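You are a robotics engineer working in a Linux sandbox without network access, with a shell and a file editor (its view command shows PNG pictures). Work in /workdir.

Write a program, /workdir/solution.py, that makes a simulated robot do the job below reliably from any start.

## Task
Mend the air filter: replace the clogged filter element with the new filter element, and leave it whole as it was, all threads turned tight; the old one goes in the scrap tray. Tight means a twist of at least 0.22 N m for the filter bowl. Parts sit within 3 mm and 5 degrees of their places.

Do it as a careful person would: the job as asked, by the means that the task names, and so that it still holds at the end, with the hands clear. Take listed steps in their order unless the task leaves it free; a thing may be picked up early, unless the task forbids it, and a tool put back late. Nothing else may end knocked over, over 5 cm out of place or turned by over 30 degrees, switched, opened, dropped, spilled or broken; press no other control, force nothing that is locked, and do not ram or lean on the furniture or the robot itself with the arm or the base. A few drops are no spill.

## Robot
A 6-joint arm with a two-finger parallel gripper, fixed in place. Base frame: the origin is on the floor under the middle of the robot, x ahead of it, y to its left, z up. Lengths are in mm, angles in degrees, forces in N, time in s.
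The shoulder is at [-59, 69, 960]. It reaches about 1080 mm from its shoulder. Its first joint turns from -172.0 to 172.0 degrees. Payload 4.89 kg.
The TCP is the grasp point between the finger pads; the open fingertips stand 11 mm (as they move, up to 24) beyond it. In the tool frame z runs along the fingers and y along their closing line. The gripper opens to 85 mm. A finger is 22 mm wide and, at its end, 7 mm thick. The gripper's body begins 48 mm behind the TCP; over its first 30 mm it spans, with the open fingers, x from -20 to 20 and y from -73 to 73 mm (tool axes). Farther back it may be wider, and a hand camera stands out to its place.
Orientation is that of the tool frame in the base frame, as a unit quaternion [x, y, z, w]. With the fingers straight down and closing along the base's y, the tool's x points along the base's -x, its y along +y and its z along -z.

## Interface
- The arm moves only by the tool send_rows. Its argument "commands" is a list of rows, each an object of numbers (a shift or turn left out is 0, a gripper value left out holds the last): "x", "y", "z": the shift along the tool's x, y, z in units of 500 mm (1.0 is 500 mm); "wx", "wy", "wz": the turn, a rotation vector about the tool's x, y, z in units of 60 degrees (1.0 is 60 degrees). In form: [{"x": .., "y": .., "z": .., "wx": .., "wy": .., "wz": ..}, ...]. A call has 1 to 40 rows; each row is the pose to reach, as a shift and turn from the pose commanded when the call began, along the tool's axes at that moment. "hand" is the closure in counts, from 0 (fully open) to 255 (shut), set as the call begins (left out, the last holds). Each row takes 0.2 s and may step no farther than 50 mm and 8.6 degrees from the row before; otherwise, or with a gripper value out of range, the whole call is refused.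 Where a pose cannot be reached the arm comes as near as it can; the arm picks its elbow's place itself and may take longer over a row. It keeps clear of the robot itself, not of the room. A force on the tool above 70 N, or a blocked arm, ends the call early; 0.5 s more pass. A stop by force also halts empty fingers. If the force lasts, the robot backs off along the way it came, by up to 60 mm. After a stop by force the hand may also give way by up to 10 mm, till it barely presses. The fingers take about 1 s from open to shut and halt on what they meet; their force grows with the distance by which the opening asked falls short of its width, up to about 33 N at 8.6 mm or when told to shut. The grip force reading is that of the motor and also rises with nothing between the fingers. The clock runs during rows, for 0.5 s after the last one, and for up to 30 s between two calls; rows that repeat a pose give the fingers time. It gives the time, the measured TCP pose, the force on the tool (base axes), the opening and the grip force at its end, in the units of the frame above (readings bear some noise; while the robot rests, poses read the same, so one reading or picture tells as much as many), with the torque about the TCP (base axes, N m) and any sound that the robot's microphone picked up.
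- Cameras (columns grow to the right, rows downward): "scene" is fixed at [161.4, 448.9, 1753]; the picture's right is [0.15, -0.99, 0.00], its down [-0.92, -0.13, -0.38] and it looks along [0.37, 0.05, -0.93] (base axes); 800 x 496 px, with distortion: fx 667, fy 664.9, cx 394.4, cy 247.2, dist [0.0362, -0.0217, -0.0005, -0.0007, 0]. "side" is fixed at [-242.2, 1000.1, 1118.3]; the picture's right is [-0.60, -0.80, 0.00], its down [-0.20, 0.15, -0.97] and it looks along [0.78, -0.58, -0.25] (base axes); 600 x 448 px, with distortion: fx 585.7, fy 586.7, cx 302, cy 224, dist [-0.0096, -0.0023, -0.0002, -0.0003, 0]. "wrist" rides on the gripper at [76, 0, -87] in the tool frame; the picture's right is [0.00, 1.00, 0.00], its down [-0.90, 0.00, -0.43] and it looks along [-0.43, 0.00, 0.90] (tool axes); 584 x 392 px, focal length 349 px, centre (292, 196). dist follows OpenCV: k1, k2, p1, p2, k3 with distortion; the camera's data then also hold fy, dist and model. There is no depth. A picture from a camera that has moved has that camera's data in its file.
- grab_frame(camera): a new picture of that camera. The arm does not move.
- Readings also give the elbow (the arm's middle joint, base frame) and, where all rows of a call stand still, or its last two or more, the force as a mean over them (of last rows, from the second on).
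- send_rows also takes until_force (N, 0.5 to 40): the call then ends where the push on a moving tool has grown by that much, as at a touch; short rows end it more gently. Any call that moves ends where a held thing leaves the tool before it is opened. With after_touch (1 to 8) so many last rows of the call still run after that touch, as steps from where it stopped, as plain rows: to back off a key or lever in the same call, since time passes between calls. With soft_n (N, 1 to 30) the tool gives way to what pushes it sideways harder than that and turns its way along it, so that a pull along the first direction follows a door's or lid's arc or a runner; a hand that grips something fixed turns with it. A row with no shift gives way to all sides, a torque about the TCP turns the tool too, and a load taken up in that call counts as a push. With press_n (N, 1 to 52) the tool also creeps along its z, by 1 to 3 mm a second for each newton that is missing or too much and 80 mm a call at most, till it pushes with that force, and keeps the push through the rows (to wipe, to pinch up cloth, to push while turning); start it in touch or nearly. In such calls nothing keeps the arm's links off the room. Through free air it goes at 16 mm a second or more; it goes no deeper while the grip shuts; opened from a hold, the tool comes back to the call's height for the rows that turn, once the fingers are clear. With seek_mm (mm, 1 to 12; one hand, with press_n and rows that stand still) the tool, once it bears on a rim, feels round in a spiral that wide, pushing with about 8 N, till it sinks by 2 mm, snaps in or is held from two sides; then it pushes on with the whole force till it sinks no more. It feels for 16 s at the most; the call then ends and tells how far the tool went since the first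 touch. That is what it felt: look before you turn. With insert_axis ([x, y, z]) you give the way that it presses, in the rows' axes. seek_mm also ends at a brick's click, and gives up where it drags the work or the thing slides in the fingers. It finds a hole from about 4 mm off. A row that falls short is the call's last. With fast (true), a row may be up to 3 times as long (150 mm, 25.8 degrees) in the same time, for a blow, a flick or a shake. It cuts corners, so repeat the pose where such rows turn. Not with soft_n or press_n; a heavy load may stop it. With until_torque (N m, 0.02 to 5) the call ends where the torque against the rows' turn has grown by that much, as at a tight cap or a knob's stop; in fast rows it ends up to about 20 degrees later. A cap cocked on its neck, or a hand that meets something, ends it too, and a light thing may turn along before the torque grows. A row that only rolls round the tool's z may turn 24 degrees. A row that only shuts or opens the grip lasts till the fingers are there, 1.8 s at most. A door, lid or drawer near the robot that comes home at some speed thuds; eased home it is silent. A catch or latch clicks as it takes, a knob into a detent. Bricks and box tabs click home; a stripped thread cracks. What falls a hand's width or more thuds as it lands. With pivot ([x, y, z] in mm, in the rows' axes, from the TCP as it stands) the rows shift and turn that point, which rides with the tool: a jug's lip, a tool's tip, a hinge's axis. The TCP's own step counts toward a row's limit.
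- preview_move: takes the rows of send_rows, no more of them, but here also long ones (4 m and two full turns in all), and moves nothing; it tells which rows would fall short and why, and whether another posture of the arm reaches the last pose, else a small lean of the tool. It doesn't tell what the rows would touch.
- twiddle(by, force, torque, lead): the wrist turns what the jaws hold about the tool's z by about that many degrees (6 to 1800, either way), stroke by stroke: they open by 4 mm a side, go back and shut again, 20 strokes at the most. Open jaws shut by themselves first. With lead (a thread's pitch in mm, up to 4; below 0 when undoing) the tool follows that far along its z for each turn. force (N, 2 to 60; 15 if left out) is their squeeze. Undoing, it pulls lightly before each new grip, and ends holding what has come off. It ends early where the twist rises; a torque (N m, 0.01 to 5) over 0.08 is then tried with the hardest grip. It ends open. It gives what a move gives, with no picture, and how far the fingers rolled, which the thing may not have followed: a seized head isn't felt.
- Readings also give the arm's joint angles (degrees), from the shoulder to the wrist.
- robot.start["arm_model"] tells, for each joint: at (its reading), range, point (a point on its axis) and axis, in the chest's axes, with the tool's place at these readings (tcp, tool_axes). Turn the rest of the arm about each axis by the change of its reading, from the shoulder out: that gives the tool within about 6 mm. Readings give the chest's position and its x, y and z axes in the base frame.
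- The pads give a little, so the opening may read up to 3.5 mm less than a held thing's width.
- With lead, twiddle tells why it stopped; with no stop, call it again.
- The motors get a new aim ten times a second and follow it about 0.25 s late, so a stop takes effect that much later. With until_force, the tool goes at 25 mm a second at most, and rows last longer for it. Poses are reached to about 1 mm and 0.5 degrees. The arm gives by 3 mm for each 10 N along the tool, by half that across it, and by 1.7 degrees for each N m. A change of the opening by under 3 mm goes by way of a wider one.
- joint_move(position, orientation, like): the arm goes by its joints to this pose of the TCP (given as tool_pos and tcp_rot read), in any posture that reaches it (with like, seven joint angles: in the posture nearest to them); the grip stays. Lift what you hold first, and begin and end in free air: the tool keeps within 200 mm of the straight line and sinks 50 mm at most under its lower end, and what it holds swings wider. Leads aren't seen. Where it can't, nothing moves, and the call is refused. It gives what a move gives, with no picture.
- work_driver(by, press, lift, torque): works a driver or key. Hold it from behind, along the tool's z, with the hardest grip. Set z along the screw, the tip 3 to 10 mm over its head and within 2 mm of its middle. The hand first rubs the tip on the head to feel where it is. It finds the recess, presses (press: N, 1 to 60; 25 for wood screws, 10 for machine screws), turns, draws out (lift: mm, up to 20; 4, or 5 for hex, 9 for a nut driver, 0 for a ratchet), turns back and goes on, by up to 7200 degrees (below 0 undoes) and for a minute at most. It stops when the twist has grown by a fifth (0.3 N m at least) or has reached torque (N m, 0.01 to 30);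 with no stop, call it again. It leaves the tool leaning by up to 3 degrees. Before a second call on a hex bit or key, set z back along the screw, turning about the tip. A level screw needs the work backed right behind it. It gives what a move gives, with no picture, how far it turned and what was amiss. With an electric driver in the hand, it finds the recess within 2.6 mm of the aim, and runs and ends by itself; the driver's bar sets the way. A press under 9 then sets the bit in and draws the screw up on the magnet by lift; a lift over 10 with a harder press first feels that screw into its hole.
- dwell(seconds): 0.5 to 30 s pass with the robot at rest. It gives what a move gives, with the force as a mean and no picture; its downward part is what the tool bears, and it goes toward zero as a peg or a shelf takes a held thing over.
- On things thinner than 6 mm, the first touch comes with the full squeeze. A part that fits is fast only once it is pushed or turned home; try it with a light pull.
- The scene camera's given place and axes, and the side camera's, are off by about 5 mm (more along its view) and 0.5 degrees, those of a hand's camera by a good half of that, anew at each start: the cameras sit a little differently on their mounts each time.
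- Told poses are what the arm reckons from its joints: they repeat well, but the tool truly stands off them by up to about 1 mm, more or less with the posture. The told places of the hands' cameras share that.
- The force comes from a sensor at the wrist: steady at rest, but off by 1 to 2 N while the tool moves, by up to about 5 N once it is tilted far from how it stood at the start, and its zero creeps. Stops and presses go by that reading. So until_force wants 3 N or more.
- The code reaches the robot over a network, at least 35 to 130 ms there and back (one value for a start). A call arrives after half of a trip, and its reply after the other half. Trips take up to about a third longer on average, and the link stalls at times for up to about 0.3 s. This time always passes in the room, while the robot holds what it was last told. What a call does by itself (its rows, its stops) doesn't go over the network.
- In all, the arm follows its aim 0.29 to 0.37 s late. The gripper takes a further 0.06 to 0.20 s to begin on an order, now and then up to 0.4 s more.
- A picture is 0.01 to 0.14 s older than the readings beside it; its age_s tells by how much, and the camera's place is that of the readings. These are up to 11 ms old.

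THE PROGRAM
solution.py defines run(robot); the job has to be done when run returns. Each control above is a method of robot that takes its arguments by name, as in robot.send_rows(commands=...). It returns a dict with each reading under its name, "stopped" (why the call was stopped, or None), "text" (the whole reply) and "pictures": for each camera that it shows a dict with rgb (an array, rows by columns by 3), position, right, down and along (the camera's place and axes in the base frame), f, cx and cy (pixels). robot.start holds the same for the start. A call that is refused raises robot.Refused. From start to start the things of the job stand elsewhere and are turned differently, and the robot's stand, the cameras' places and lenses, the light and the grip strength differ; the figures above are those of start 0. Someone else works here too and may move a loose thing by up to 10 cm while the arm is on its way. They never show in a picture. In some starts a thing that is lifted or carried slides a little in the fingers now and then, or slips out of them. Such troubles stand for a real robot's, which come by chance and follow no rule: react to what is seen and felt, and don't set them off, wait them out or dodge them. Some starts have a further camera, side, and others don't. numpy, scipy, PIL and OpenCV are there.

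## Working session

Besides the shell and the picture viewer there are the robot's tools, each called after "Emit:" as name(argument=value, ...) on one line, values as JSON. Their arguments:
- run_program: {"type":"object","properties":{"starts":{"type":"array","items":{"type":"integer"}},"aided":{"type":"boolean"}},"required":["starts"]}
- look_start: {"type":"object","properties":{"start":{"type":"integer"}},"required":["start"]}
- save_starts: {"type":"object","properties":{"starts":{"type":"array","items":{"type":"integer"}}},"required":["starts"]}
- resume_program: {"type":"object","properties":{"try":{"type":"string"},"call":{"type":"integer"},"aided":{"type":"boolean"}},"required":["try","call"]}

Start 0 reads:
clock: 0.0
tool_pos: [158.8, 436.1, 1114.8]
tcp_rot: [-0.001, 1.0, -0.001, 0.0]
force: [0.0, 0.0, 0.0]
torque: [0.0, 0.0, 0.0]
gripper_width: 85.1
finger_force: 0.0
joint angles: [59.9, -8.7, 0.0, 102.1, 93.3, 90.1, 59.8]
elbow: [22.0, -52.0, 1380.1]
chest position: [0.0, 0.0, 960.1]
chest axes: [[1.0, 0.0, 0.0], [0.0, 1.0, 0.0], [0.0, 0.0, 1.0]]
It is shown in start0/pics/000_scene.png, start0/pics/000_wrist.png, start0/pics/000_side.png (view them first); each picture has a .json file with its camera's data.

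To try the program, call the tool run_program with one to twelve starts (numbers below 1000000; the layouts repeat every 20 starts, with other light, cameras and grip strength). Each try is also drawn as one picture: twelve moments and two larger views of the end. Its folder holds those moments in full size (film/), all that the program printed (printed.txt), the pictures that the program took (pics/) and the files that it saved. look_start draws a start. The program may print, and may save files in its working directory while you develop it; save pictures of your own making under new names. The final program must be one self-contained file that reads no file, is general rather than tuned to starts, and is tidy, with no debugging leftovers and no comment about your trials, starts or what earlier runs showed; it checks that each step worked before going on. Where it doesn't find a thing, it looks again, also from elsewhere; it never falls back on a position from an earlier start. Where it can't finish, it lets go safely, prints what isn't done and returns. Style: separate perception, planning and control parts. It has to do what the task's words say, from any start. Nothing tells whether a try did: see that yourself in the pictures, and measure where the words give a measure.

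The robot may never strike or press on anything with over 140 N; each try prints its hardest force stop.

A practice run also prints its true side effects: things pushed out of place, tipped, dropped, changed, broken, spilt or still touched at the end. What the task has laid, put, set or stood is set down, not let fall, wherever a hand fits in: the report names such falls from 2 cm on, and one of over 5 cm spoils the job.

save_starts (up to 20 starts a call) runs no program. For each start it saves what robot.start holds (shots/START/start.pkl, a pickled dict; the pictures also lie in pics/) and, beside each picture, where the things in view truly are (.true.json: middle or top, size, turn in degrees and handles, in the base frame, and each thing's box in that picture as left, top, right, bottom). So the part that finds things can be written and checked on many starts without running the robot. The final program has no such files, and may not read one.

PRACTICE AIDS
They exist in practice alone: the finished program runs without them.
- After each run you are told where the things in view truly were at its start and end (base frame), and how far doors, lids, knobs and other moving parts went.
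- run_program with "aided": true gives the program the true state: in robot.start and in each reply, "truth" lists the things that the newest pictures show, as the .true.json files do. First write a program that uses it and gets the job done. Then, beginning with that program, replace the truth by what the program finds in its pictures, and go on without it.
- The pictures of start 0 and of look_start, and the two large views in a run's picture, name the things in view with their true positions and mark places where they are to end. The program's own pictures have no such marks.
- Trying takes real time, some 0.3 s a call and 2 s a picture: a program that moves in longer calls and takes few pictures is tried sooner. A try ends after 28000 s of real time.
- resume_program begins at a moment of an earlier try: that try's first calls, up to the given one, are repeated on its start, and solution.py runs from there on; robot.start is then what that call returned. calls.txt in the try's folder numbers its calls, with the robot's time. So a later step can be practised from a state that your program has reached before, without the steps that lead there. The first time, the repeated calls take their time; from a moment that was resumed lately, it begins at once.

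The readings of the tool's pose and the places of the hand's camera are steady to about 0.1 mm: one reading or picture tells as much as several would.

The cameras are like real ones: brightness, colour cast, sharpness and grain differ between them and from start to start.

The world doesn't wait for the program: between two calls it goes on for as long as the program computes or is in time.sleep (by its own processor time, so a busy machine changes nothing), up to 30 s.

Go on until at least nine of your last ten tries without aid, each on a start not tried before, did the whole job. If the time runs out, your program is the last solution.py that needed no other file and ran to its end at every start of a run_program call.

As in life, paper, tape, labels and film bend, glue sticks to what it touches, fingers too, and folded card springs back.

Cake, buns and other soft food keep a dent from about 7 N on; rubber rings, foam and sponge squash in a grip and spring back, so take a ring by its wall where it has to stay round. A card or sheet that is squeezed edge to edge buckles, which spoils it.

```bash
cd /workdir; ls -laR . | head -50; cat start0/pics/*.json
```

```text
.:
total 16
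drwxr-xr-x  4 agent agent 4096 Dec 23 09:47 .
drwxr-xr-x 22 root  root  4096 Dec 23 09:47 ..
drwxr-xr-x  2 agent agent 4096 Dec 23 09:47 pics
drwxr-xr-x  3 agent agent 4096 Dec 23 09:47 start0

./pics:
total 8
drwxr-xr-x 2 agent agent 4096 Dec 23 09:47 .
drwxr-xr-x 4 agent agent 4096 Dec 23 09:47 ..

./start0:
total 12
drwxr-xr-x 3 agent agent 4096 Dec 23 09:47 .
drwxr-xr-x 4 agent agent 4096 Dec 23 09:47 ..
drwxr-xr-x 2 agent agent 4096 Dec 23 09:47 pics

./start0/pics:
total 1264
drwxr-xr-x 2 agent agent   4096 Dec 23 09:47 .
drwxr-xr-x 3 agent agent   4096 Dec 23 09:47 ..
-rw-r--r-- 1 agent agent    276 Jan  1  1970 000_scene.json
-rw-r--r-- 1 agent agent 602719 Jan  1  1970 000_scene.png
-rw-r--r-- 1 agent agent    279 Jan  1  1970 000_side.json
-rw-r--r-- 1 agent agent 421048 Jan  1  1970 000_side.png
-rw-r--r-- 1 agent agent    193 Jan  1  1970 000_wrist.json
-rw-r--r-- 1 agent agent 242813 Jan  1  1970 000_wrist.png
{"position": [161.4, 448.9, 1753.0], "right": [0.1452, -0.9894, 0.0], "down": [-0.9164, -0.1345, -0.3769], "along": [0.3729, 0.0547, -0.9263], "f": 667.0, "cx": 394.4, "cy": 247.2, "fy": 664.9, "dist": [0.0362, -0.0217, -0.0005, -0.0007, 0], "model": "radial", "age_s": 0.018}{"position": [-242.2, 1000.1, 1118.3], "right": [-0.5964, -0.8027, 0.0], "down": [-0.2005, 0.149, -0.9683], "along": [0.7772, -0.5775, -0.2497], "f": 585.7, "cx": 302.0, "cy": 224.0, "fy": 586.7, "dist": [-0.0096, -0.0023, -0.0002, -0.0003, 0], "model": "radial", "age_s": 0.018}{"position": [82.4, 436.2, 1201.4], "right": [-0.0002, 1.0, -0.0016], "down": [0.9023, 0.0009, 0.4309], "along": [0.4309, -0.0014, -0.9023], "f": 348.7, "cx": 292.0, "cy": 196.0, "age_s": 0.05}
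```

View /workdir/start0/pics/000_scene.png

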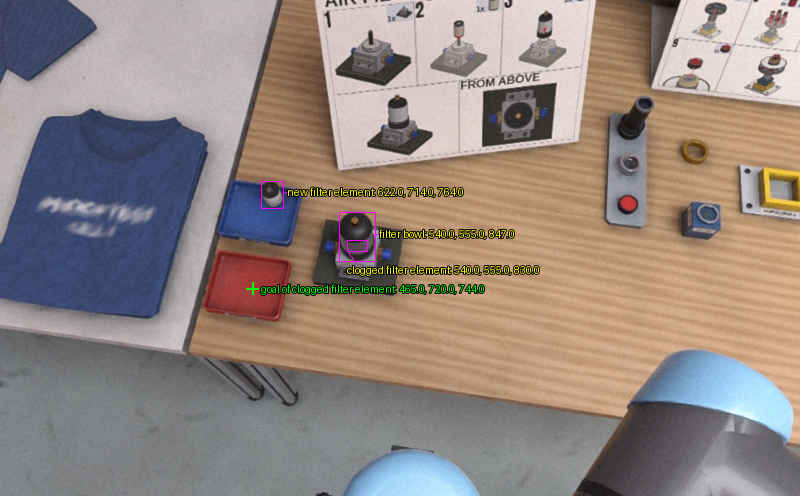

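View /workdir/start0/pics/000_wrist.png

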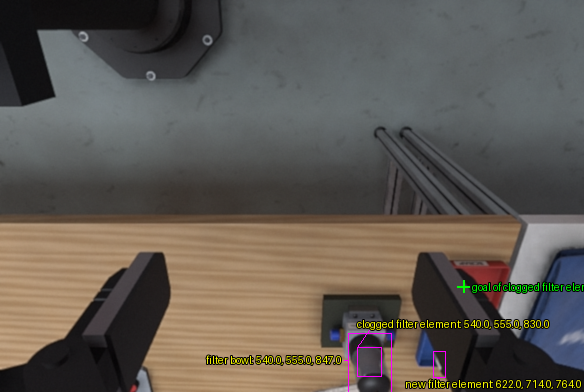

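View /workdir/start0/pics/000_side.png

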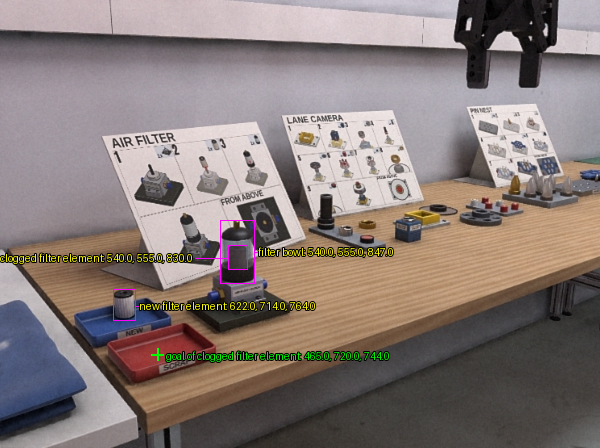

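Emit:
save_starts(starts=[0,1,2,3,4,5,6,7,8,9,10,11,12,13,14,15,16,17,18,19])

```text
shots/0: start.pkl, pics/000_scene.true.json, pics/000_wrist.true.json, pics/000_side.true.json
shots/1: start.pkl, pics/000_scene.true.json, pics/000_wrist.true.json, pics/000_side.true.json
shots/2: start.pkl, pics/000_scene.true.json, pics/000_wrist.true.json, pics/000_side.true.json
shots/3: start.pkl, pics/000_scene.true.json, pics/000_wrist.true.json, pics/000_side.true.json
shots/4: start.pkl, pics/000_scene.true.json, pics/000_wrist.true.json, pics/000_side.true.json
shots/5: start.pkl, pics/000_scene.true.json, pics/000_wrist.true.json, pics/000_side.true.json
shots/6: start.pkl, pics/000_scene.true.json, pics/000_wrist.true.json, pics/000_side.true.json
shots/7: start.pkl, pics/000_scene.true.json, pics/000_wrist.true.json, pics/000_side.true.json
shots/8: start.pkl, pics/000_scene.true.json, pics/000_wrist.true.json, pics/000_side.true.json
shots/9: start.pkl, pics/000_scene.true.json, pics/000_wrist.true.json, pics/000_side.true.json
shots/10: start.pkl, pics/000_scene.true.json, pics/000_wrist.true.json, pics/000_side.true.json
shots/11: start.pkl, pics/000_scene.true.json, pics/000_wrist.true.json, pics/000_side.true.json
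shots/12: start.pkl, pics/000_scene.true.json, pics/000_wrist.true.json, pics/000_side.true.json
shots/13: start.pkl, pics/000_scene.true.json, pics/000_wrist.true.json, pics/000_side.true.json
shots/14: start.pkl, pics/000_scene.true.json, pics/000_wrist.true.json, pics/000_side.true.json
shots/15: start.pkl, pics/000_scene.true.json, pics/000_wrist.true.json, pics/000_side.true.json
shots/16: start.pkl, pics/000_scene.true.json, pics/000_wrist.true.json, pics/000_side.true.json
shots/17: start.pkl, pics/000_scene.true.json, pics/000_wrist.true.json, pics/000_side.true.json
shots/18: start.pkl, pics/000_scene.true.json, pics/000_wrist.true.json, pics/000_side.true.json
shots/19: start.pkl, pics/000_scene.true.json, pics/000_wrist.true.json, pics/000_side.true.json
```

```bash
cd /workdir; ls -R shots | head -40; cat shots/0/pics/*.true.json; python -c "
import pickle
d=pickle.load(open('shots/0/start.pkl','rb'))
for k,v in d.items():
    if k!='pictures': print(k,v)
for k,v in d['pictures'].items(): print(k,{a:(b if a!='rgb' else b.shape) for a,b in v.items()})
"; nproc; free -g; python -c "import cv2,scipy,numpy;print(cv2.__version__,scipy.__version__,numpy.__version__)"; pip list 2>/dev/null
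```

```text
shots:
0
1
10
11
12
13
14
15
16
17
18
19
2
3
4
5
6
7
8
9

shots/0:
pics
start.pkl

shots/0/pics:
000_scene.json
000_scene.png
000_scene.true.json
000_side.json
000_side.png
000_side.true.json
000_wrist.json
000_wrist.png
000_wrist.true.json

shots/1:
pics
start.pkl
{"time_s": 0.0, "things": [{"name": "new filter element", "centre": [622.0, 714.0, 764.0], "size": [30.0, 30.0, 40.0], "yaw": -21.0, "tilt": 0, "foot_top_z": [744.0, 784.0], "box": [261, 181, 283, 208]}, {"name": "filter bowl", "centre": [540.0, 555.0, 847.0], "size": [54.0, 54.0, 94.0], "yaw": -90.0, "tilt": 0, "foot_top_z": [800.0, 894.0], "box": [339, 212, 375, 261]}, {"name": "clogged filter element", "centre": [540.0, 555.0, 830.0], "size": [30.0, 30.0, 40.0], "yaw": -90.0, "tilt": 0, "foot_top_z": [810.0, 850.0], "box": [347, 240, 367, 251]}, {"name": "scrap tray", "top": [465.0, 720.0, 744.0], "size": [114.0, 94.0], "yaw": -90.0}]}{"time_s": 0.0, "things": [{"name": "new filter element", "centre": [622.0, 714.0, 764.0], "size": [30.0, 30.0, 40.0], "yaw": -21.0, "tilt": 0, "foot_top_z": [744.0, 784.0], "box": [113, 289, 135, 320]}, {"name": "filter bowl", "centre": [540.0, 555.0, 847.0], "size": [54.0, 54.0, 94.0], "yaw": -90.0, "tilt": 0, "foot_top_z": [800.0, 894.0], "box": [220, 220, 254, 283]}, {"name": "clogged filter element", "centre": [540.0, 555.0, 830.0], "size": [30.0, 30.0, 40.0], "yaw": -90.0, "tilt": 0, "foot_top_z": [810.0, 850.0], "box": [228, 245, 247, 269]}, {"name": "scrap tray", "top": [465.0, 720.0, 744.0], "size": [114.0, 94.0], "yaw": -90.0}]}{"time_s": 0.0, "things": [{"name": "new filter element", "centre": [622.0, 714.0, 764.0], "size": [30.0, 30.0, 40.0], "yaw": -21.0, "tilt": 0, "foot_top_z": [744.0, 784.0], "box": [433, 351, 445, 377]}, {"name": "filter bowl", "centre":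 [540.0, 555.0, 847.0], "size": [54.0, 54.0, 94.0], "yaw": -90.0, "tilt": 0, "foot_top_z": [800.0, 894.0], "box": [348, 333, 391, 392]}, {"name": "clogged filter element", "centre": [540.0, 555.0, 830.0], "size": [30.0, 30.0, 40.0], "yaw": -90.0, "tilt": 0, "foot_top_z": [810.0, 850.0], "box": [357, 347, 381, 376]}, {"name": "scrap tray", "top": [465.0, 720.0, 744.0], "size": [114.0, 94.0], "yaw": -90.0}]}stopped None
text clock: 0.0
tool_pos: [158.8, 436.1, 1114.8]
tcp_rot: [-0.001, 1.0, -0.001, 0.0]
force: [0.0, 0.0, 0.0]
torque: [0.0, 0.0, 0.0]
gripper_width: 85.1
finger_force: 0.0
joint angles: [59.9, -8.7, 0.0, 102.1, 93.3, 90.1, 59.8]
elbow: [22.0, -52.0, 1380.1]
chest position: [0.0, 0.0, 960.1]
chest axes: [[1.0, 0.0, 0.0], [0.0, 1.0, 0.0], [0.0, 0.0, 1.0]]
clock 0.0
tool_pos [158.8, 436.1, 1114.8]
tcp_rot [-0.001, 1.0, -0.001, 0.0]
force [0.0, 0.0, 0.0]
torque [0.0, 0.0, 0.0]
gripper_width 85.1
finger_force 0.0
joint angles [59.9, -8.7, 0.0, 102.1, 93.3, 90.1, 59.8]
elbow [22.0, -52.0, 1380.1]
chest position [0.0, 0.0, 960.1]
chest axes [[1.0, 0.0, 0.0], [0.0, 1.0, 0.0], [0.0, 0.0, 1.0]]
arm_model {'at': [59.86, -8.7, 0.0, 102.09, 93.28, 90.05, 59.78], 'range': [[-170.0, 170.0], [-95.0, 112.0], [0.0, 0.0], [2.0, 164.0], [-66.0, 273.0], [-170.0, 170.0], [-175.0, 175.0]], 'point': [[60.0, 0.0, 0.0], [-59.3, 69.3, 0.0], [-59.3, 69.3, 0.0], [21.7, -52.1, 420.1], [218.2, 286.3, 396.9], [108.4, 350.1, 396.9], [158.6, 436.4, 296.7]], 'axis': [[0.0, 0.0, 1.0], [-0.8648, 0.5022, 0.0], [0.0, 0.0, 0.0], [-0.8648, 0.5022, 0.0], [0.8648, -0.5022, 0.0], [-0.5022, -0.8648, 0.0019], [-0.0001, -0.0021, -1.0]], 'slides': [False, False, False, False, False, False, False], 'tcp': [158.5, 436.1, 154.7], 'tool_axes': [[-1.0, -0.0013, 0.0001], [-0.0013, 1.0, -0.0021], [-0.0001, -0.0021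, -1.0]]}
scene {'position': array([ 161.4,  448.9, 1753. ]), 'right': array([ 0.1452, -0.9894,  0.    ]), 'down': array([-0.9164, -0.1345, -0.3769]), 'along': array([ 0.3729,  0.0547, -0.9263]), 'f': 667.0, 'cx': 394.4, 'cy': 247.2, 'fy': 664.9, 'dist': array([ 0.0362, -0.0217, -0.0005, -0.0007,  0.    ]), 'model': 'radial', 'age_s': 0.018, 'rgb': (496, 800, 3)}
wrist {'position': array([  82.4,  436.2, 1201.4]), 'right': array([-2.0e-04,  1.0e+00, -1.6e-03]), 'down': array([9.023e-01, 9.000e-04, 4.309e-01]), 'along': array([ 0.4309, -0.0014, -0.9023]), 'f': 348.7, 'cx': 292.0, 'cy': 196.0, 'age_s': 0.05, 'rgb': (392, 584, 3)}
side {'position': array([-242.2, 1000.1, 1118.3]), 'right': array([-0.5964, -0.8027,  0.    ]), 'down': array([-0.2005,  0.149 , -0.9683]), 'along': array([ 0.7772, -0.5775, -0.2497]), 'f': 585.7, 'cx': 302.0, 'cy': 224.0, 'fy': 586.7, 'dist': array([-0.0096, -0.0023, -0.0002, -0.0003,  0.    ]), 'model': 'radial', 'age_s': 0.018, 'rgb': (448, 600, 3)}
2
               total        used        free      shared  buff/cache   available
Mem:               3           0           3           0           0           3
Swap:              0           0           0
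4.12.0 1.16.1 2.3.5
```

```bash
cd /workdir; cat > tools_list.py <<'E'
import pickle, json, glob, numpy as np, cv2
for s in range(20):
    d=pickle.load(open(f'shots/{s}/start.pkl','rb'))
    th={}
    for f in glob.glob(f'shots/{s}/pics/*.true.json'):
        for t in json.load(open(f))['things']: th[t['name']]=t
    print(s,d['tool_pos'],d['tcp_rot'],d['joint angles'],list(d['pictures']), d['arm_model']['point'][0], d['chest position'])
    for n,t in th.items(): print('    ',n,t.get('centre',t.get('top')),t['size'],t['yaw'],t.get('foot_top_z'))
ims=[cv2.imread(f'shots/{s}/pics/000_scene.png') for s in range(20)]
for k in range(5):
    a=ims[4*k:4*k+4]
    cv2.imwrite(f'pics/scenes{k}.png',np.vstack([np.hstack(a[:2]),np.hstack(a[2:])]))
E
python tools_list.py
```

```text
0 [158.8, 436.1, 1114.8] [-0.001, 1.0, -0.001, 0.0] [59.9, -8.7, 0.0, 102.1, 93.3, 90.1, 59.8] ['scene', 'wrist', 'side'] [60.0, 0.0, 0.0] [0.0, 0.0, 960.1]
     new filter element [622.0, 714.0, 764.0] [30.0, 30.0, 40.0] -21.0 [744.0, 784.0]
     filter bowl [540.0, 555.0, 847.0] [54.0, 54.0, 94.0] -90.0 [800.0, 894.0]
     clogged filter element [540.0, 555.0, 830.0] [30.0, 30.0, 40.0] -90.0 [810.0, 850.0]
     scrap tray [465.0, 720.0, 744.0] [114.0, 94.0] -90.0 None
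1 [461.3, 408.3, 1014.2] [0.0, 1.0, 0.0, 0.001] [32.0, 11.3, 0.0, 96.6, 108.0, 90.1, 32.0] ['scene', 'wrist', 'side'] [60.0, 0.0, 0.0] [0.1, -0.2, 959.9]
     new filter element [524.0, 676.0, 764.0] [30.0, 30.0, 40.0] 151.0 [744.0, 784.0]
     filter bowl [440.0, 505.0, 847.0] [54.0, 54.0, 94.0] -90.0 [800.0, 894.0]
     clogged filter element [440.0, 505.0, 830.0] [30.0, 30.0, 40.0] -90.0 [810.0, 850.0]
     scrap tray [365.0, 670.0, 750.0] [120.0, 100.0, 20.0] -90.0 [740.0, 760.0]
     filter stand [440.0, 505.0, 792.0] [130.0, 110.0, 104.0] -90.0 [740.0, 844.0]
     spares tray [556.0, 664.0, 750.0] [120.0, 100.0, 20.0] -79.0 [740.0, 760.0]
     leaflet [813.0, 486.0, 873.0] [420.0, 193.0, 265.0] -74.0 [740.0, 1005.0]
     red filter [596.0, 80.0, 753.0] [32.0, 32.0, 17.0] -90.0 [745.0, 762.0]
2 [558.2, 51.7, 1024.4] [0.0, 1.0, 0.0, 0.0] [-9.6, 1.2, 0.0, 106.4, 107.6, 90.0, -9.6] ['scene', 'wrist', 'side'] [60.0, 0.0, 0.0] [0.2, 0.2, 960.1]
     new filter element [589.0, 615.0, 764.0] [30.0, 30.0, 40.0] 170.0 [744.0, 784.0]
     filter bowl [490.0, 505.0, 847.0] [54.0, 54.0, 94.0] -90.0 [800.0, 894.0]
     clogged filter element [490.0, 505.0, 830.0] [30.0, 30.0, 40.0] -90.0 [810.0, 850.0]
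     scrap tray [415.0, 670.0, 744.0] [114.0, 94.0] -90.0 None
     camera body [630.0, -35.0, 766.0] [44.0, 44.0, 52.0] -90.0 [740.0, 792.0]
     red filter [646.0, 80.0, 753.0] [32.0, 32.0, 17.0] -90.0 [745.0, 762.0]
     extension tube [720.0, 80.0, 756.0] [34.0, 34.0, 23.0] -90.0 [745.0, 768.0]
     optics holder [720.0, 80.0, 745.0] [64.0, 216.0, 10.0] -90.0 [740.0, 750.0]
     camera lens [794.0, 80.0, 789.0] [42.0, 42.0, 88.0] -90.0 [745.0, 833.0]
     lock ring [770.0, -35.0, 746.0] [44.0, 44.0, 13.0] -90.0 [740.0, 753.0]
3 [154.4, 536.8, 1104.3] [0.001, 1.0, 0.0, 0.0] [65.8, 5.2, 0.0, 90.3, 95.4, 90.0, 65.8] ['scene', 'wrist', 'side'] [60.0, 0.0, 0.0] [0.0, 0.0, 960.0]
     new filter element [543.0, 622.0, 764.0] [30.0, 30.0, 40.0] 96.0 [744.0, 784.0]
     filter bowl [390.0, 505.0, 847.0] [54.0, 54.0, 94.0] -90.0 [800.0, 894.0]
     clogged filter element [390.0, 505.0, 830.0] [30.0, 30.0, 40.0] -90.0 [810.0, 850.0]
     scrap tray [315.0, 670.0, 750.0] [120.0, 100.0, 20.0] -90.0 [740.0, 760.0]
     filter stand [390.0, 505.0, 792.0] [130.0, 110.0, 104.0] -90.0 [740.0, 844.0]
4 [84.8, 595.8, 1039.8] [0.0, 1.0, 0.0, 0.0] [74.6, 13.6, 0.0, 89.8, 103.4, 90.0, 74.6] ['scene', 'wrist', 'side'] [60.0, 0.0, 0.0] [0.1, -0.2, 959.9]
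     new filter element [459.0, 656.0, 764.0] [30.0, 30.0, 40.0] -53.0 [744.0, 784.0]
     filter bowl [390.0, 505.0, 847.0] [54.0, 54.0, 94.0] -90.0 [800.0, 894.0]
     clogged filter element [390.0, 505.0, 830.0] [30.0, 30.0, 40.0] -90.0 [810.0, 850.0]
     scrap tray [315.0, 670.0, 750.0] [120.0, 100.0, 20.0] -90.0 [740.0, 760.0]
     filter stand [390.0, 505.0, 792.0] [130.0, 110.0, 104.0] -90.0 [740.0, 844.0]
5 [30.9, 457.6, 1016.7] [0.0, 1.0, 0.001, 0.0] [76.7, -4.5, 0.0, 113.2, 108.8, 90.0, 76.7] ['scene', 'wrist', 'side'] [60.0, 0.0, 0.0] [0.1, 0.1, 959.8]
     new filter element [631.0, 738.0, 764.0] [30.0, 30.0, 40.0] 114.0 [744.0, 784.0]
     filter bowl [540.0, 555.0, 847.0] [54.0, 54.0, 94.0] -90.0 [800.0, 894.0]
     clogged filter element [540.0, 555.0, 830.0] [30.0, 30.0, 40.0] -90.0 [810.0, 850.0]
     scrap tray [465.0, 720.0, 744.0] [114.0, 94.0] -90.0 None
6 [206.2, 398.6, 1090.2] [-0.001, 1.0, 0.001, 0.0] [51.4, -11.8, 0.0, 108.2, 96.5, 89.9, 51.4] ['scene', 'wrist', 'side'] [60.0, 0.0, 0.0] [-0.1, 0.1, 959.8]
     new filter element [639.0, 626.0, 764.0] [30.0, 30.0, 40.0] 81.0 [744.0, 784.0]
     filter bowl [540.0, 505.0, 847.0] [54.0, 54.0, 94.0] -90.0 [800.0, 894.0]
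     clogged filter element [540.0, 505.0, 830.0] [30.0, 30.0, 40.0] -90.0 [810.0, 850.0]
     scrap tray [465.0, 670.0, 744.0] [114.0, 94.0] -90.0 None
7 [559.1, 45.3, 1086.0] [0.0, 1.0, 0.0, 0.001] [-10.3, -0.8, 0.0, 99.1, 98.5, 90.0, -10.3] ['scene', 'wrist', 'side'] [60.0, 0.0, 0.0] [0.1, 0.1, 960.0]
     new filter element [475.0, 579.0, 764.0] [30.0, 30.0, 40.0] -37.0 [744.0, 784.0]
     filter bowl [440.0, 405.0, 847.0] [54.0, 54.0, 94.0] -90.0 [800.0, 894.0]
     clogged filter element [440.0, 405.0, 830.0] [30.0, 30.0, 40.0] -90.0 [810.0, 850.0]
     scrap tray [365.0, 570.0, 744.0] [114.0, 94.0] -90.0 None
     red filter [596.0, -20.0, 753.0] [32.0, 32.0, 17.0] -90.0 [745.0, 762.0]
     extension tube [670.0, -20.0, 756.0] [34.0, 34.0, 23.0] -90.0 [745.0, 768.0]
     camera lens [744.0, -20.0, 789.0] [42.0, 42.0, 88.0] -90.0 [745.0, 833.0]
     optics holder [670.0, -20.0, 745.0] [64.0, 216.0, 10.0] -90.0 [740.0, 750.0]
     camera body [580.0, -135.0, 766.0] [44.0, 44.0, 52.0] -90.0 [740.0, 792.0]
     leaflet [727.0, 279.0, 873.0] [420.0, 193.0, 265.0] -83.0 [740.0, 1005.0]
     lock ring [720.0, -135.0, 746.0] [44.0, 44.0, 13.0] -90.0 [740.0, 753.0]
8 [245.4, 585.2, 1088.8] [0.0, 1.0, 0.0, 0.0] [59.8, 14.8, 0.0, 81.0, 95.9, 90.0, 59.8] ['scene', 'wrist', 'side'] [60.0, 0.0, 0.0] [-0.2, -0.2, 960.0]
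     new filter element [602.0, 637.0, 764.0] [30.0, 30.0, 40.0] 152.0 [744.0, 784.0]
     filter bowl [540.0, 455.0, 847.0] [54.0, 54.0, 94.0] -90.0 [800.0, 894.0]
     clogged filter element [540.0, 455.0, 830.0] [30.0, 30.0, 40.0] -90.0 [810.0, 850.0]
     scrap tray [465.0, 620.0, 750.0] [120.0, 100.0, 20.0] -90.0 [740.0, 760.0]
9 [333.9, 427.4, 1030.3] [-0.001, 1.0, 0.001, -0.001] [42.0, 1.9, 0.0, 104.8, 106.7, 89.9, 41.9] ['scene', 'wrist', 'side'] [60.0, 0.0, 0.0] [0.0, 0.2, 959.9]
     new filter element [504.0, 716.0, 764.0] [30.0, 30.0, 40.0] -23.0 [744.0, 784.0]
     filter bowl [440.0, 505.0, 847.0] [54.0, 54.0, 94.0] -90.0 [800.0, 894.0]
     clogged filter element [440.0, 505.0, 830.0] [30.0, 30.0, 40.0] -90.0 [810.0, 850.0]
     scrap tray [365.0, 670.0, 750.0] [120.0, 100.0, 20.0] -90.0 [740.0, 760.0]
     filter stand [440.0, 505.0, 792.0] [130.0, 110.0, 104.0] -90.0 [740.0, 844.0]
     spares tray [489.0, 676.0, 750.0] [120.0, 100.0, 20.0] -95.0 [740.0, 760.0]
     leaflet [711.0, 411.0, 873.0] [420.0, 193.0, 265.0] -102.0 [740.0, 1005.0]
10 [513.3, 323.7, 1006.8] [-0.001, 1.0, 0.0, -0.001] [21.6, 9.6, 0.0, 99.8, 109.3, 89.9, 21.5] ['scene', 'wrist', 'side'] [60.0, 0.0, 0.0] [-0.2, 0.1, 960.1]
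     new filter element [496.0, 636.0, 764.0] [30.0, 30.0, 40.0] -7.0 [744.0, 784.0]
     filter bowl [440.0, 505.0, 847.0] [54.0, 54.0, 94.0] -90.0 [800.0, 894.0]
     clogged filter element [440.0, 505.0, 830.0] [30.0, 30.0, 40.0] -90.0 [810.0, 850.0]
     scrap tray [365.0, 670.0, 744.0] [114.0, 94.0] -90.0 None
     filter stand [440.0, 505.0, 792.0] [130.0, 110.0, 104.0] -90.0 [740.0, 844.0]
     leaflet [785.0, 433.0, 873.0] [420.0, 193.0, 265.0] -103.0 [740.0, 1005.0]
     red filter [596.0, 80.0, 753.0] [32.0, 32.0, 17.0] -90.0 [745.0, 762.0]
     extension tube [670.0, 80.0, 756.0] [34.0, 34.0, 23.0] -90.0 [745.0, 768.0]
     optics holder [670.0, 80.0, 745.0] [64.0, 216.0, 10.0] -90.0 [740.0, 750.0]
     camera lens [744.0, 80.0, 789.0] [42.0, 42.0, 88.0] -90.0 [745.0, 833.0]
     spares tray [504.0, 665.0, 750.0] [120.0, 100.0, 20.0] -80.0 [740.0, 760.0]
     camera body [580.0, -35.0, 766.0] [44.0, 44.0, 52.0] -90.0 [740.0, 792.0]
11 [546.6, 127.9, 1067.2] [0.0, 1.0, 0.001, 0.0] [-0.8, 0.0, 0.0, 101.1, 101.2, 89.9, -0.8] ['scene', 'wrist', 'side'] [60.0, 0.0, 0.0] [-0.0, -0.1, 960.1]
     new filter element [506.0, 687.0, 764.0] [30.0, 30.0, 40.0] 78.0 [744.0, 784.0]
     filter bowl [390.0, 505.0, 847.0] [54.0, 54.0, 94.0] -90.0 [800.0, 894.0]
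     clogged filter element [390.0, 505.0, 830.0] [30.0, 30.0, 40.0] -90.0 [810.0, 850.0]
     scrap tray [315.0, 670.0, 744.0] [114.0, 94.0] -90.0 None
     red filter [546.0, 80.0, 753.0] [32.0, 32.0, 17.0] -90.0 [745.0, 762.0]
     extension tube [620.0, 80.0, 756.0] [34.0, 34.0, 23.0] -90.0 [745.0, 768.0]
     camera lens [694.0, 80.0, 789.0] [42.0, 42.0, 88.0] -90.0 [745.0, 833.0]
     optics holder [620.0, 80.0, 745.0] [64.0, 216.0, 10.0] -90.0 [740.0, 750.0]
     camera body [530.0, -35.0, 766.0] [44.0, 44.0, 52.0] -90.0 [740.0, 792.0]
     lock ring [670.0, -35.0, 746.0] [44.0, 44.0, 13.0] -90.0 [740.0, 753.0]
     leaflet [693.0, 464.0, 873.0] [420.0, 193.0, 265.0] -93.0 [740.0, 1005.0]
12 [370.9, 390.1, 1035.2] [0.0, 1.0, 0.0, 0.0] [35.9, 0.5, 0.0, 105.5, 105.9, 90.0, 35.9] ['scene', 'wrist', 'side'] [60.0, 0.0, 0.0] [0.0, 0.3, 960.1]
     new filter element [490.0, 632.0, 764.0] [30.0, 30.0, 40.0] 73.0 [744.0, 784.0]
     filter bowl [440.0, 455.0, 847.0] [54.0, 54.0, 94.0] -90.0 [800.0, 894.0]
     clogged filter element [440.0, 455.0, 830.0] [30.0, 30.0, 40.0] -90.0 [810.0, 850.0]
     scrap tray [390.0, 599.0, 750.0] [120.0, 100.0, 20.0] -90.0 [740.0, 760.0]
     filter stand [440.0, 455.0, 792.0] [130.0, 110.0, 104.0] -90.0 [740.0, 844.0]
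     spares tray [512.0, 611.0, 750.0] [120.0, 100.0, 20.0] -87.0 [740.0, 760.0]
     leaflet [703.0, 448.0, 873.0] [420.0, 193.0, 265.0] -98.0 [740.0, 1005.0]
13 [369.0, 365.3, 1026.8] [0.0, 1.0, 0.0, 0.0] [33.5, -2.0, 0.0, 109.2, 107.1, 90.0, 33.5] ['scene', 'wrist', 'side'] [60.0, 0.0, 0.0] [-0.0, -0.1, 960.1]
     new filter element [492.0, 662.0, 764.0] [30.0, 30.0, 40.0] -138.0 [744.0, 784.0]
     filter bowl [440.0, 555.0, 847.0] [54.0, 54.0, 94.0] -90.0 [800.0, 894.0]
     clogged filter element [440.0, 555.0, 830.0] [30.0, 30.0, 40.0] -90.0 [810.0, 850.0]
     scrap tray [365.0, 720.0, 744.0] [114.0, 94.0] -90.0 None
     filter stand [440.0, 555.0, 792.0] [130.0, 110.0, 104.0] -90.0 [740.0, 844.0]
     red filter [596.0, 130.0, 753.0] [32.0, 32.0, 17.0] -90.0 [745.0, 762.0]
     leaflet [740.0, 468.0, 873.0] [420.0, 193.0, 265.0] -73.0 [740.0, 1005.0]
14 [220.4, -514.1, 1018.0] [0.0, 1.0, -0.001, 0.0] [-87.1, 6.6, 0.0, 101.5, 108.2, 90.0, -87.1] ['scene', 'wrist', 'side'] [60.0, 0.0, 0.0] [-0.1, -0.1, 960.0]
     new filter element [733.0, -499.0, 764.0] [30.0, 30.0, 40.0] -97.0 [744.0, 784.0]
     filter bowl [605.0, -440.0, 847.0] [54.0, 54.0, 94.0] 180.0 [800.0, 894.0]
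     clogged filter element [605.0, -440.0, 830.0] [30.0, 30.0, 40.0] -180.0 [810.0, 850.0]
     scrap tray [770.0, -365.0, 744.0] [114.0, 94.0] -180.0 None
     red filter [180.0, -596.0, 753.0] [32.0, 32.0, 17.0] 180.0 [745.0, 762.0]
     camera body [65.0, -580.0, 766.0] [44.0, 44.0, 52.0] 180.0 [740.0, 792.0]
     extension tube [180.0, -670.0, 756.0] [34.0, 34.0, 23.0] 180.0 [745.0, 768.0]
     optics holder [180.0, -670.0, 745.0] [64.0, 216.0, 10.0] 180.0 [740.0, 750.0]
     camera lens [180.0, -744.0, 789.0] [42.0, 42.0, 88.0] 180.0 [745.0, 833.0]
     lock ring [65.0, -720.0, 746.0] [44.0, 44.0, 13.0] -180.0 [740.0, 753.0]
     leaflet [530.0, -756.0, 873.0] [420.0, 193.0, 265.0] -173.0 [740.0, 1005.0]
15 [458.3, 294.7, 1087.2] [0.0, 1.0, 0.0, 0.001] [20.8, -1.5, 0.0, 99.7, 98.3, 90.0, 20.8] ['scene', 'wrist', 'side'] [60.0, 0.0, 0.0] [0.1, -0.0, 960.0]
     new filter element [621.0, 615.0, 764.0] [30.0, 30.0, 40.0] -51.0 [744.0, 784.0]
     filter bowl [540.0, 455.0, 847.0] [54.0, 54.0, 94.0] -90.0 [800.0, 894.0]
     clogged filter element [540.0, 455.0, 830.0] [30.0, 30.0, 40.0] -90.0 [810.0, 850.0]
     scrap tray [465.0, 620.0, 744.0] [114.0, 94.0] -90.0 None
     filter stand [540.0, 455.0, 792.0] [130.0, 110.0, 104.0] -90.0 [740.0, 844.0]
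16 [252.1, -421.6, 1053.5] [0.0, 1.0, 0.001, 0.0] [-82.3, -5.2, 0.0, 108.1, 102.9, 90.0, -82.3] ['scene', 'wrist', 'side'] [60.0, 0.0, 0.0] [-0.2, -0.0, 960.0]
     new filter element [684.0, -531.0, 764.0] [30.0, 30.0, 40.0] -179.0 [744.0, 784.0]
     filter bowl [605.0, -440.0, 847.0] [54.0, 54.0, 94.0] 180.0 [800.0, 894.0]
     clogged filter element [605.0, -440.0, 830.0] [30.0, 30.0, 40.0] -180.0 [810.0, 850.0]
     scrap tray [770.0, -365.0, 744.0] [114.0, 94.0] -180.0 None
     red filter [180.0, -596.0, 753.0] [32.0, 32.0, 17.0] 180.0 [745.0, 762.0]
     camera body [65.0, -580.0, 766.0] [44.0, 44.0, 52.0] 180.0 [740.0, 792.0]
     extension tube [180.0, -670.0, 756.0] [34.0, 34.0, 23.0] 180.0 [745.0, 768.0]
     optics holder [180.0, -670.0, 745.0] [64.0, 216.0, 10.0] 180.0 [740.0, 750.0]
     camera lens [180.0, -744.0, 789.0] [42.0, 42.0, 88.0] 180.0 [745.0, 833.0]
17 [484.6, 194.5, 1072.1] [-0.001, 1.0, 0.0, 0.0] [8.0, -5.2, 0.0, 105.3, 100.1, 90.0, 7.9] ['scene', 'wrist', 'side'] [60.0, 0.0, 0.0] [-0.1, -0.1, 960.0]
     new filter element [534.0, 683.0, 764.0] [30.0, 30.0, 40.0] -150.0 [744.0, 784.0]
     filter bowl [490.0, 505.0, 847.0] [54.0, 54.0, 94.0] -90.0 [800.0, 894.0]
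     clogged filter element [490.0, 505.0, 830.0] [30.0, 30.0, 40.0] -90.0 [810.0, 850.0]
     scrap tray [415.0, 670.0, 744.0] [114.0, 94.0] -90.0 None
     red filter [646.0, 80.0, 753.0] [32.0, 32.0, 17.0] -90.0 [745.0, 762.0]
     extension tube [720.0, 80.0, 756.0] [34.0, 34.0, 23.0] -90.0 [745.0, 768.0]
     camera body [630.0, -35.0, 766.0] [44.0, 44.0, 52.0] -90.0 [740.0, 792.0]
     optics holder [720.0, 80.0, 745.0] [64.0, 216.0, 10.0] -90.0 [740.0, 750.0]
     filter stand [490.0, 505.0, 792.0] [130.0, 110.0, 104.0] -90.0 [740.0, 844.0]
     camera lens [794.0, 80.0, 789.0] [42.0, 42.0, 88.0] -90.0 [745.0, 833.0]
     leaflet [794.0, 412.0, 873.0] [420.0, 193.0, 265.0] -105.0 [740.0, 1005.0]
18 [213.1, 383.0, 1012.3] [0.0, 1.0, 0.0, 0.0] [49.2, -11.2, 0.0, 119.4, 108.2, 90.0, 49.2] ['scene', 'wrist', 'side'] [60.0, 0.0, 0.0] [0.1, 0.1, 960.0]
     new filter element [449.0, 688.0, 764.0] [30.0, 30.0, 40.0] 57.0 [744.0, 784.0]
     filter bowl [390.0, 555.0, 847.0] [54.0, 54.0, 94.0] -90.0 [800.0, 894.0]
     clogged filter element [390.0, 555.0, 830.0] [30.0, 30.0, 40.0] -90.0 [810.0, 850.0]
     scrap tray [315.0, 720.0, 750.0] [120.0, 100.0, 20.0] -90.0 [740.0, 760.0]
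     filter stand [390.0, 555.0, 792.0] [130.0, 110.0, 104.0] -90.0 [740.0, 844.0]
19 [360.5, 353.4, 1048.2] [0.0, 1.0, 0.0, 0.0] [32.8, -4.9, 0.0, 108.7, 103.8, 90.0, 32.8] ['scene', 'wrist', 'side'] [60.0, 0.0, 0.0] [0.1, 0.0, 960.0]
     new filter element [427.0, 689.0, 764.0] [30.0, 30.0, 40.0] 3.0 [744.0, 784.0]
     filter bowl [390.0, 505.0, 847.0] [54.0, 54.0, 94.0] -90.0 [800.0, 894.0]
     clogged filter element [390.0, 505.0, 830.0] [30.0, 30.0, 40.0] -90.0 [810.0, 850.0]
     scrap tray [315.0, 670.0, 750.0] [120.0, 100.0, 20.0] -90.0 [740.0, 760.0]
     filter stand [390.0, 505.0, 792.0] [130.0, 110.0, 104.0] -90.0 [740.0, 844.0]
     leaflet [686.0, 432.0, 873.0] [420.0, 193.0, 265.0] -78.0 [740.0, 1005.0]
     spares tray [452.0, 660.0, 750.0] [120.0, 100.0, 20.0] -87.0 [740.0, 760.0]
     red filter [546.0, 80.0, 753.0] [32.0, 32.0, 17.0] -90.0 [745.0, 762.0]
```

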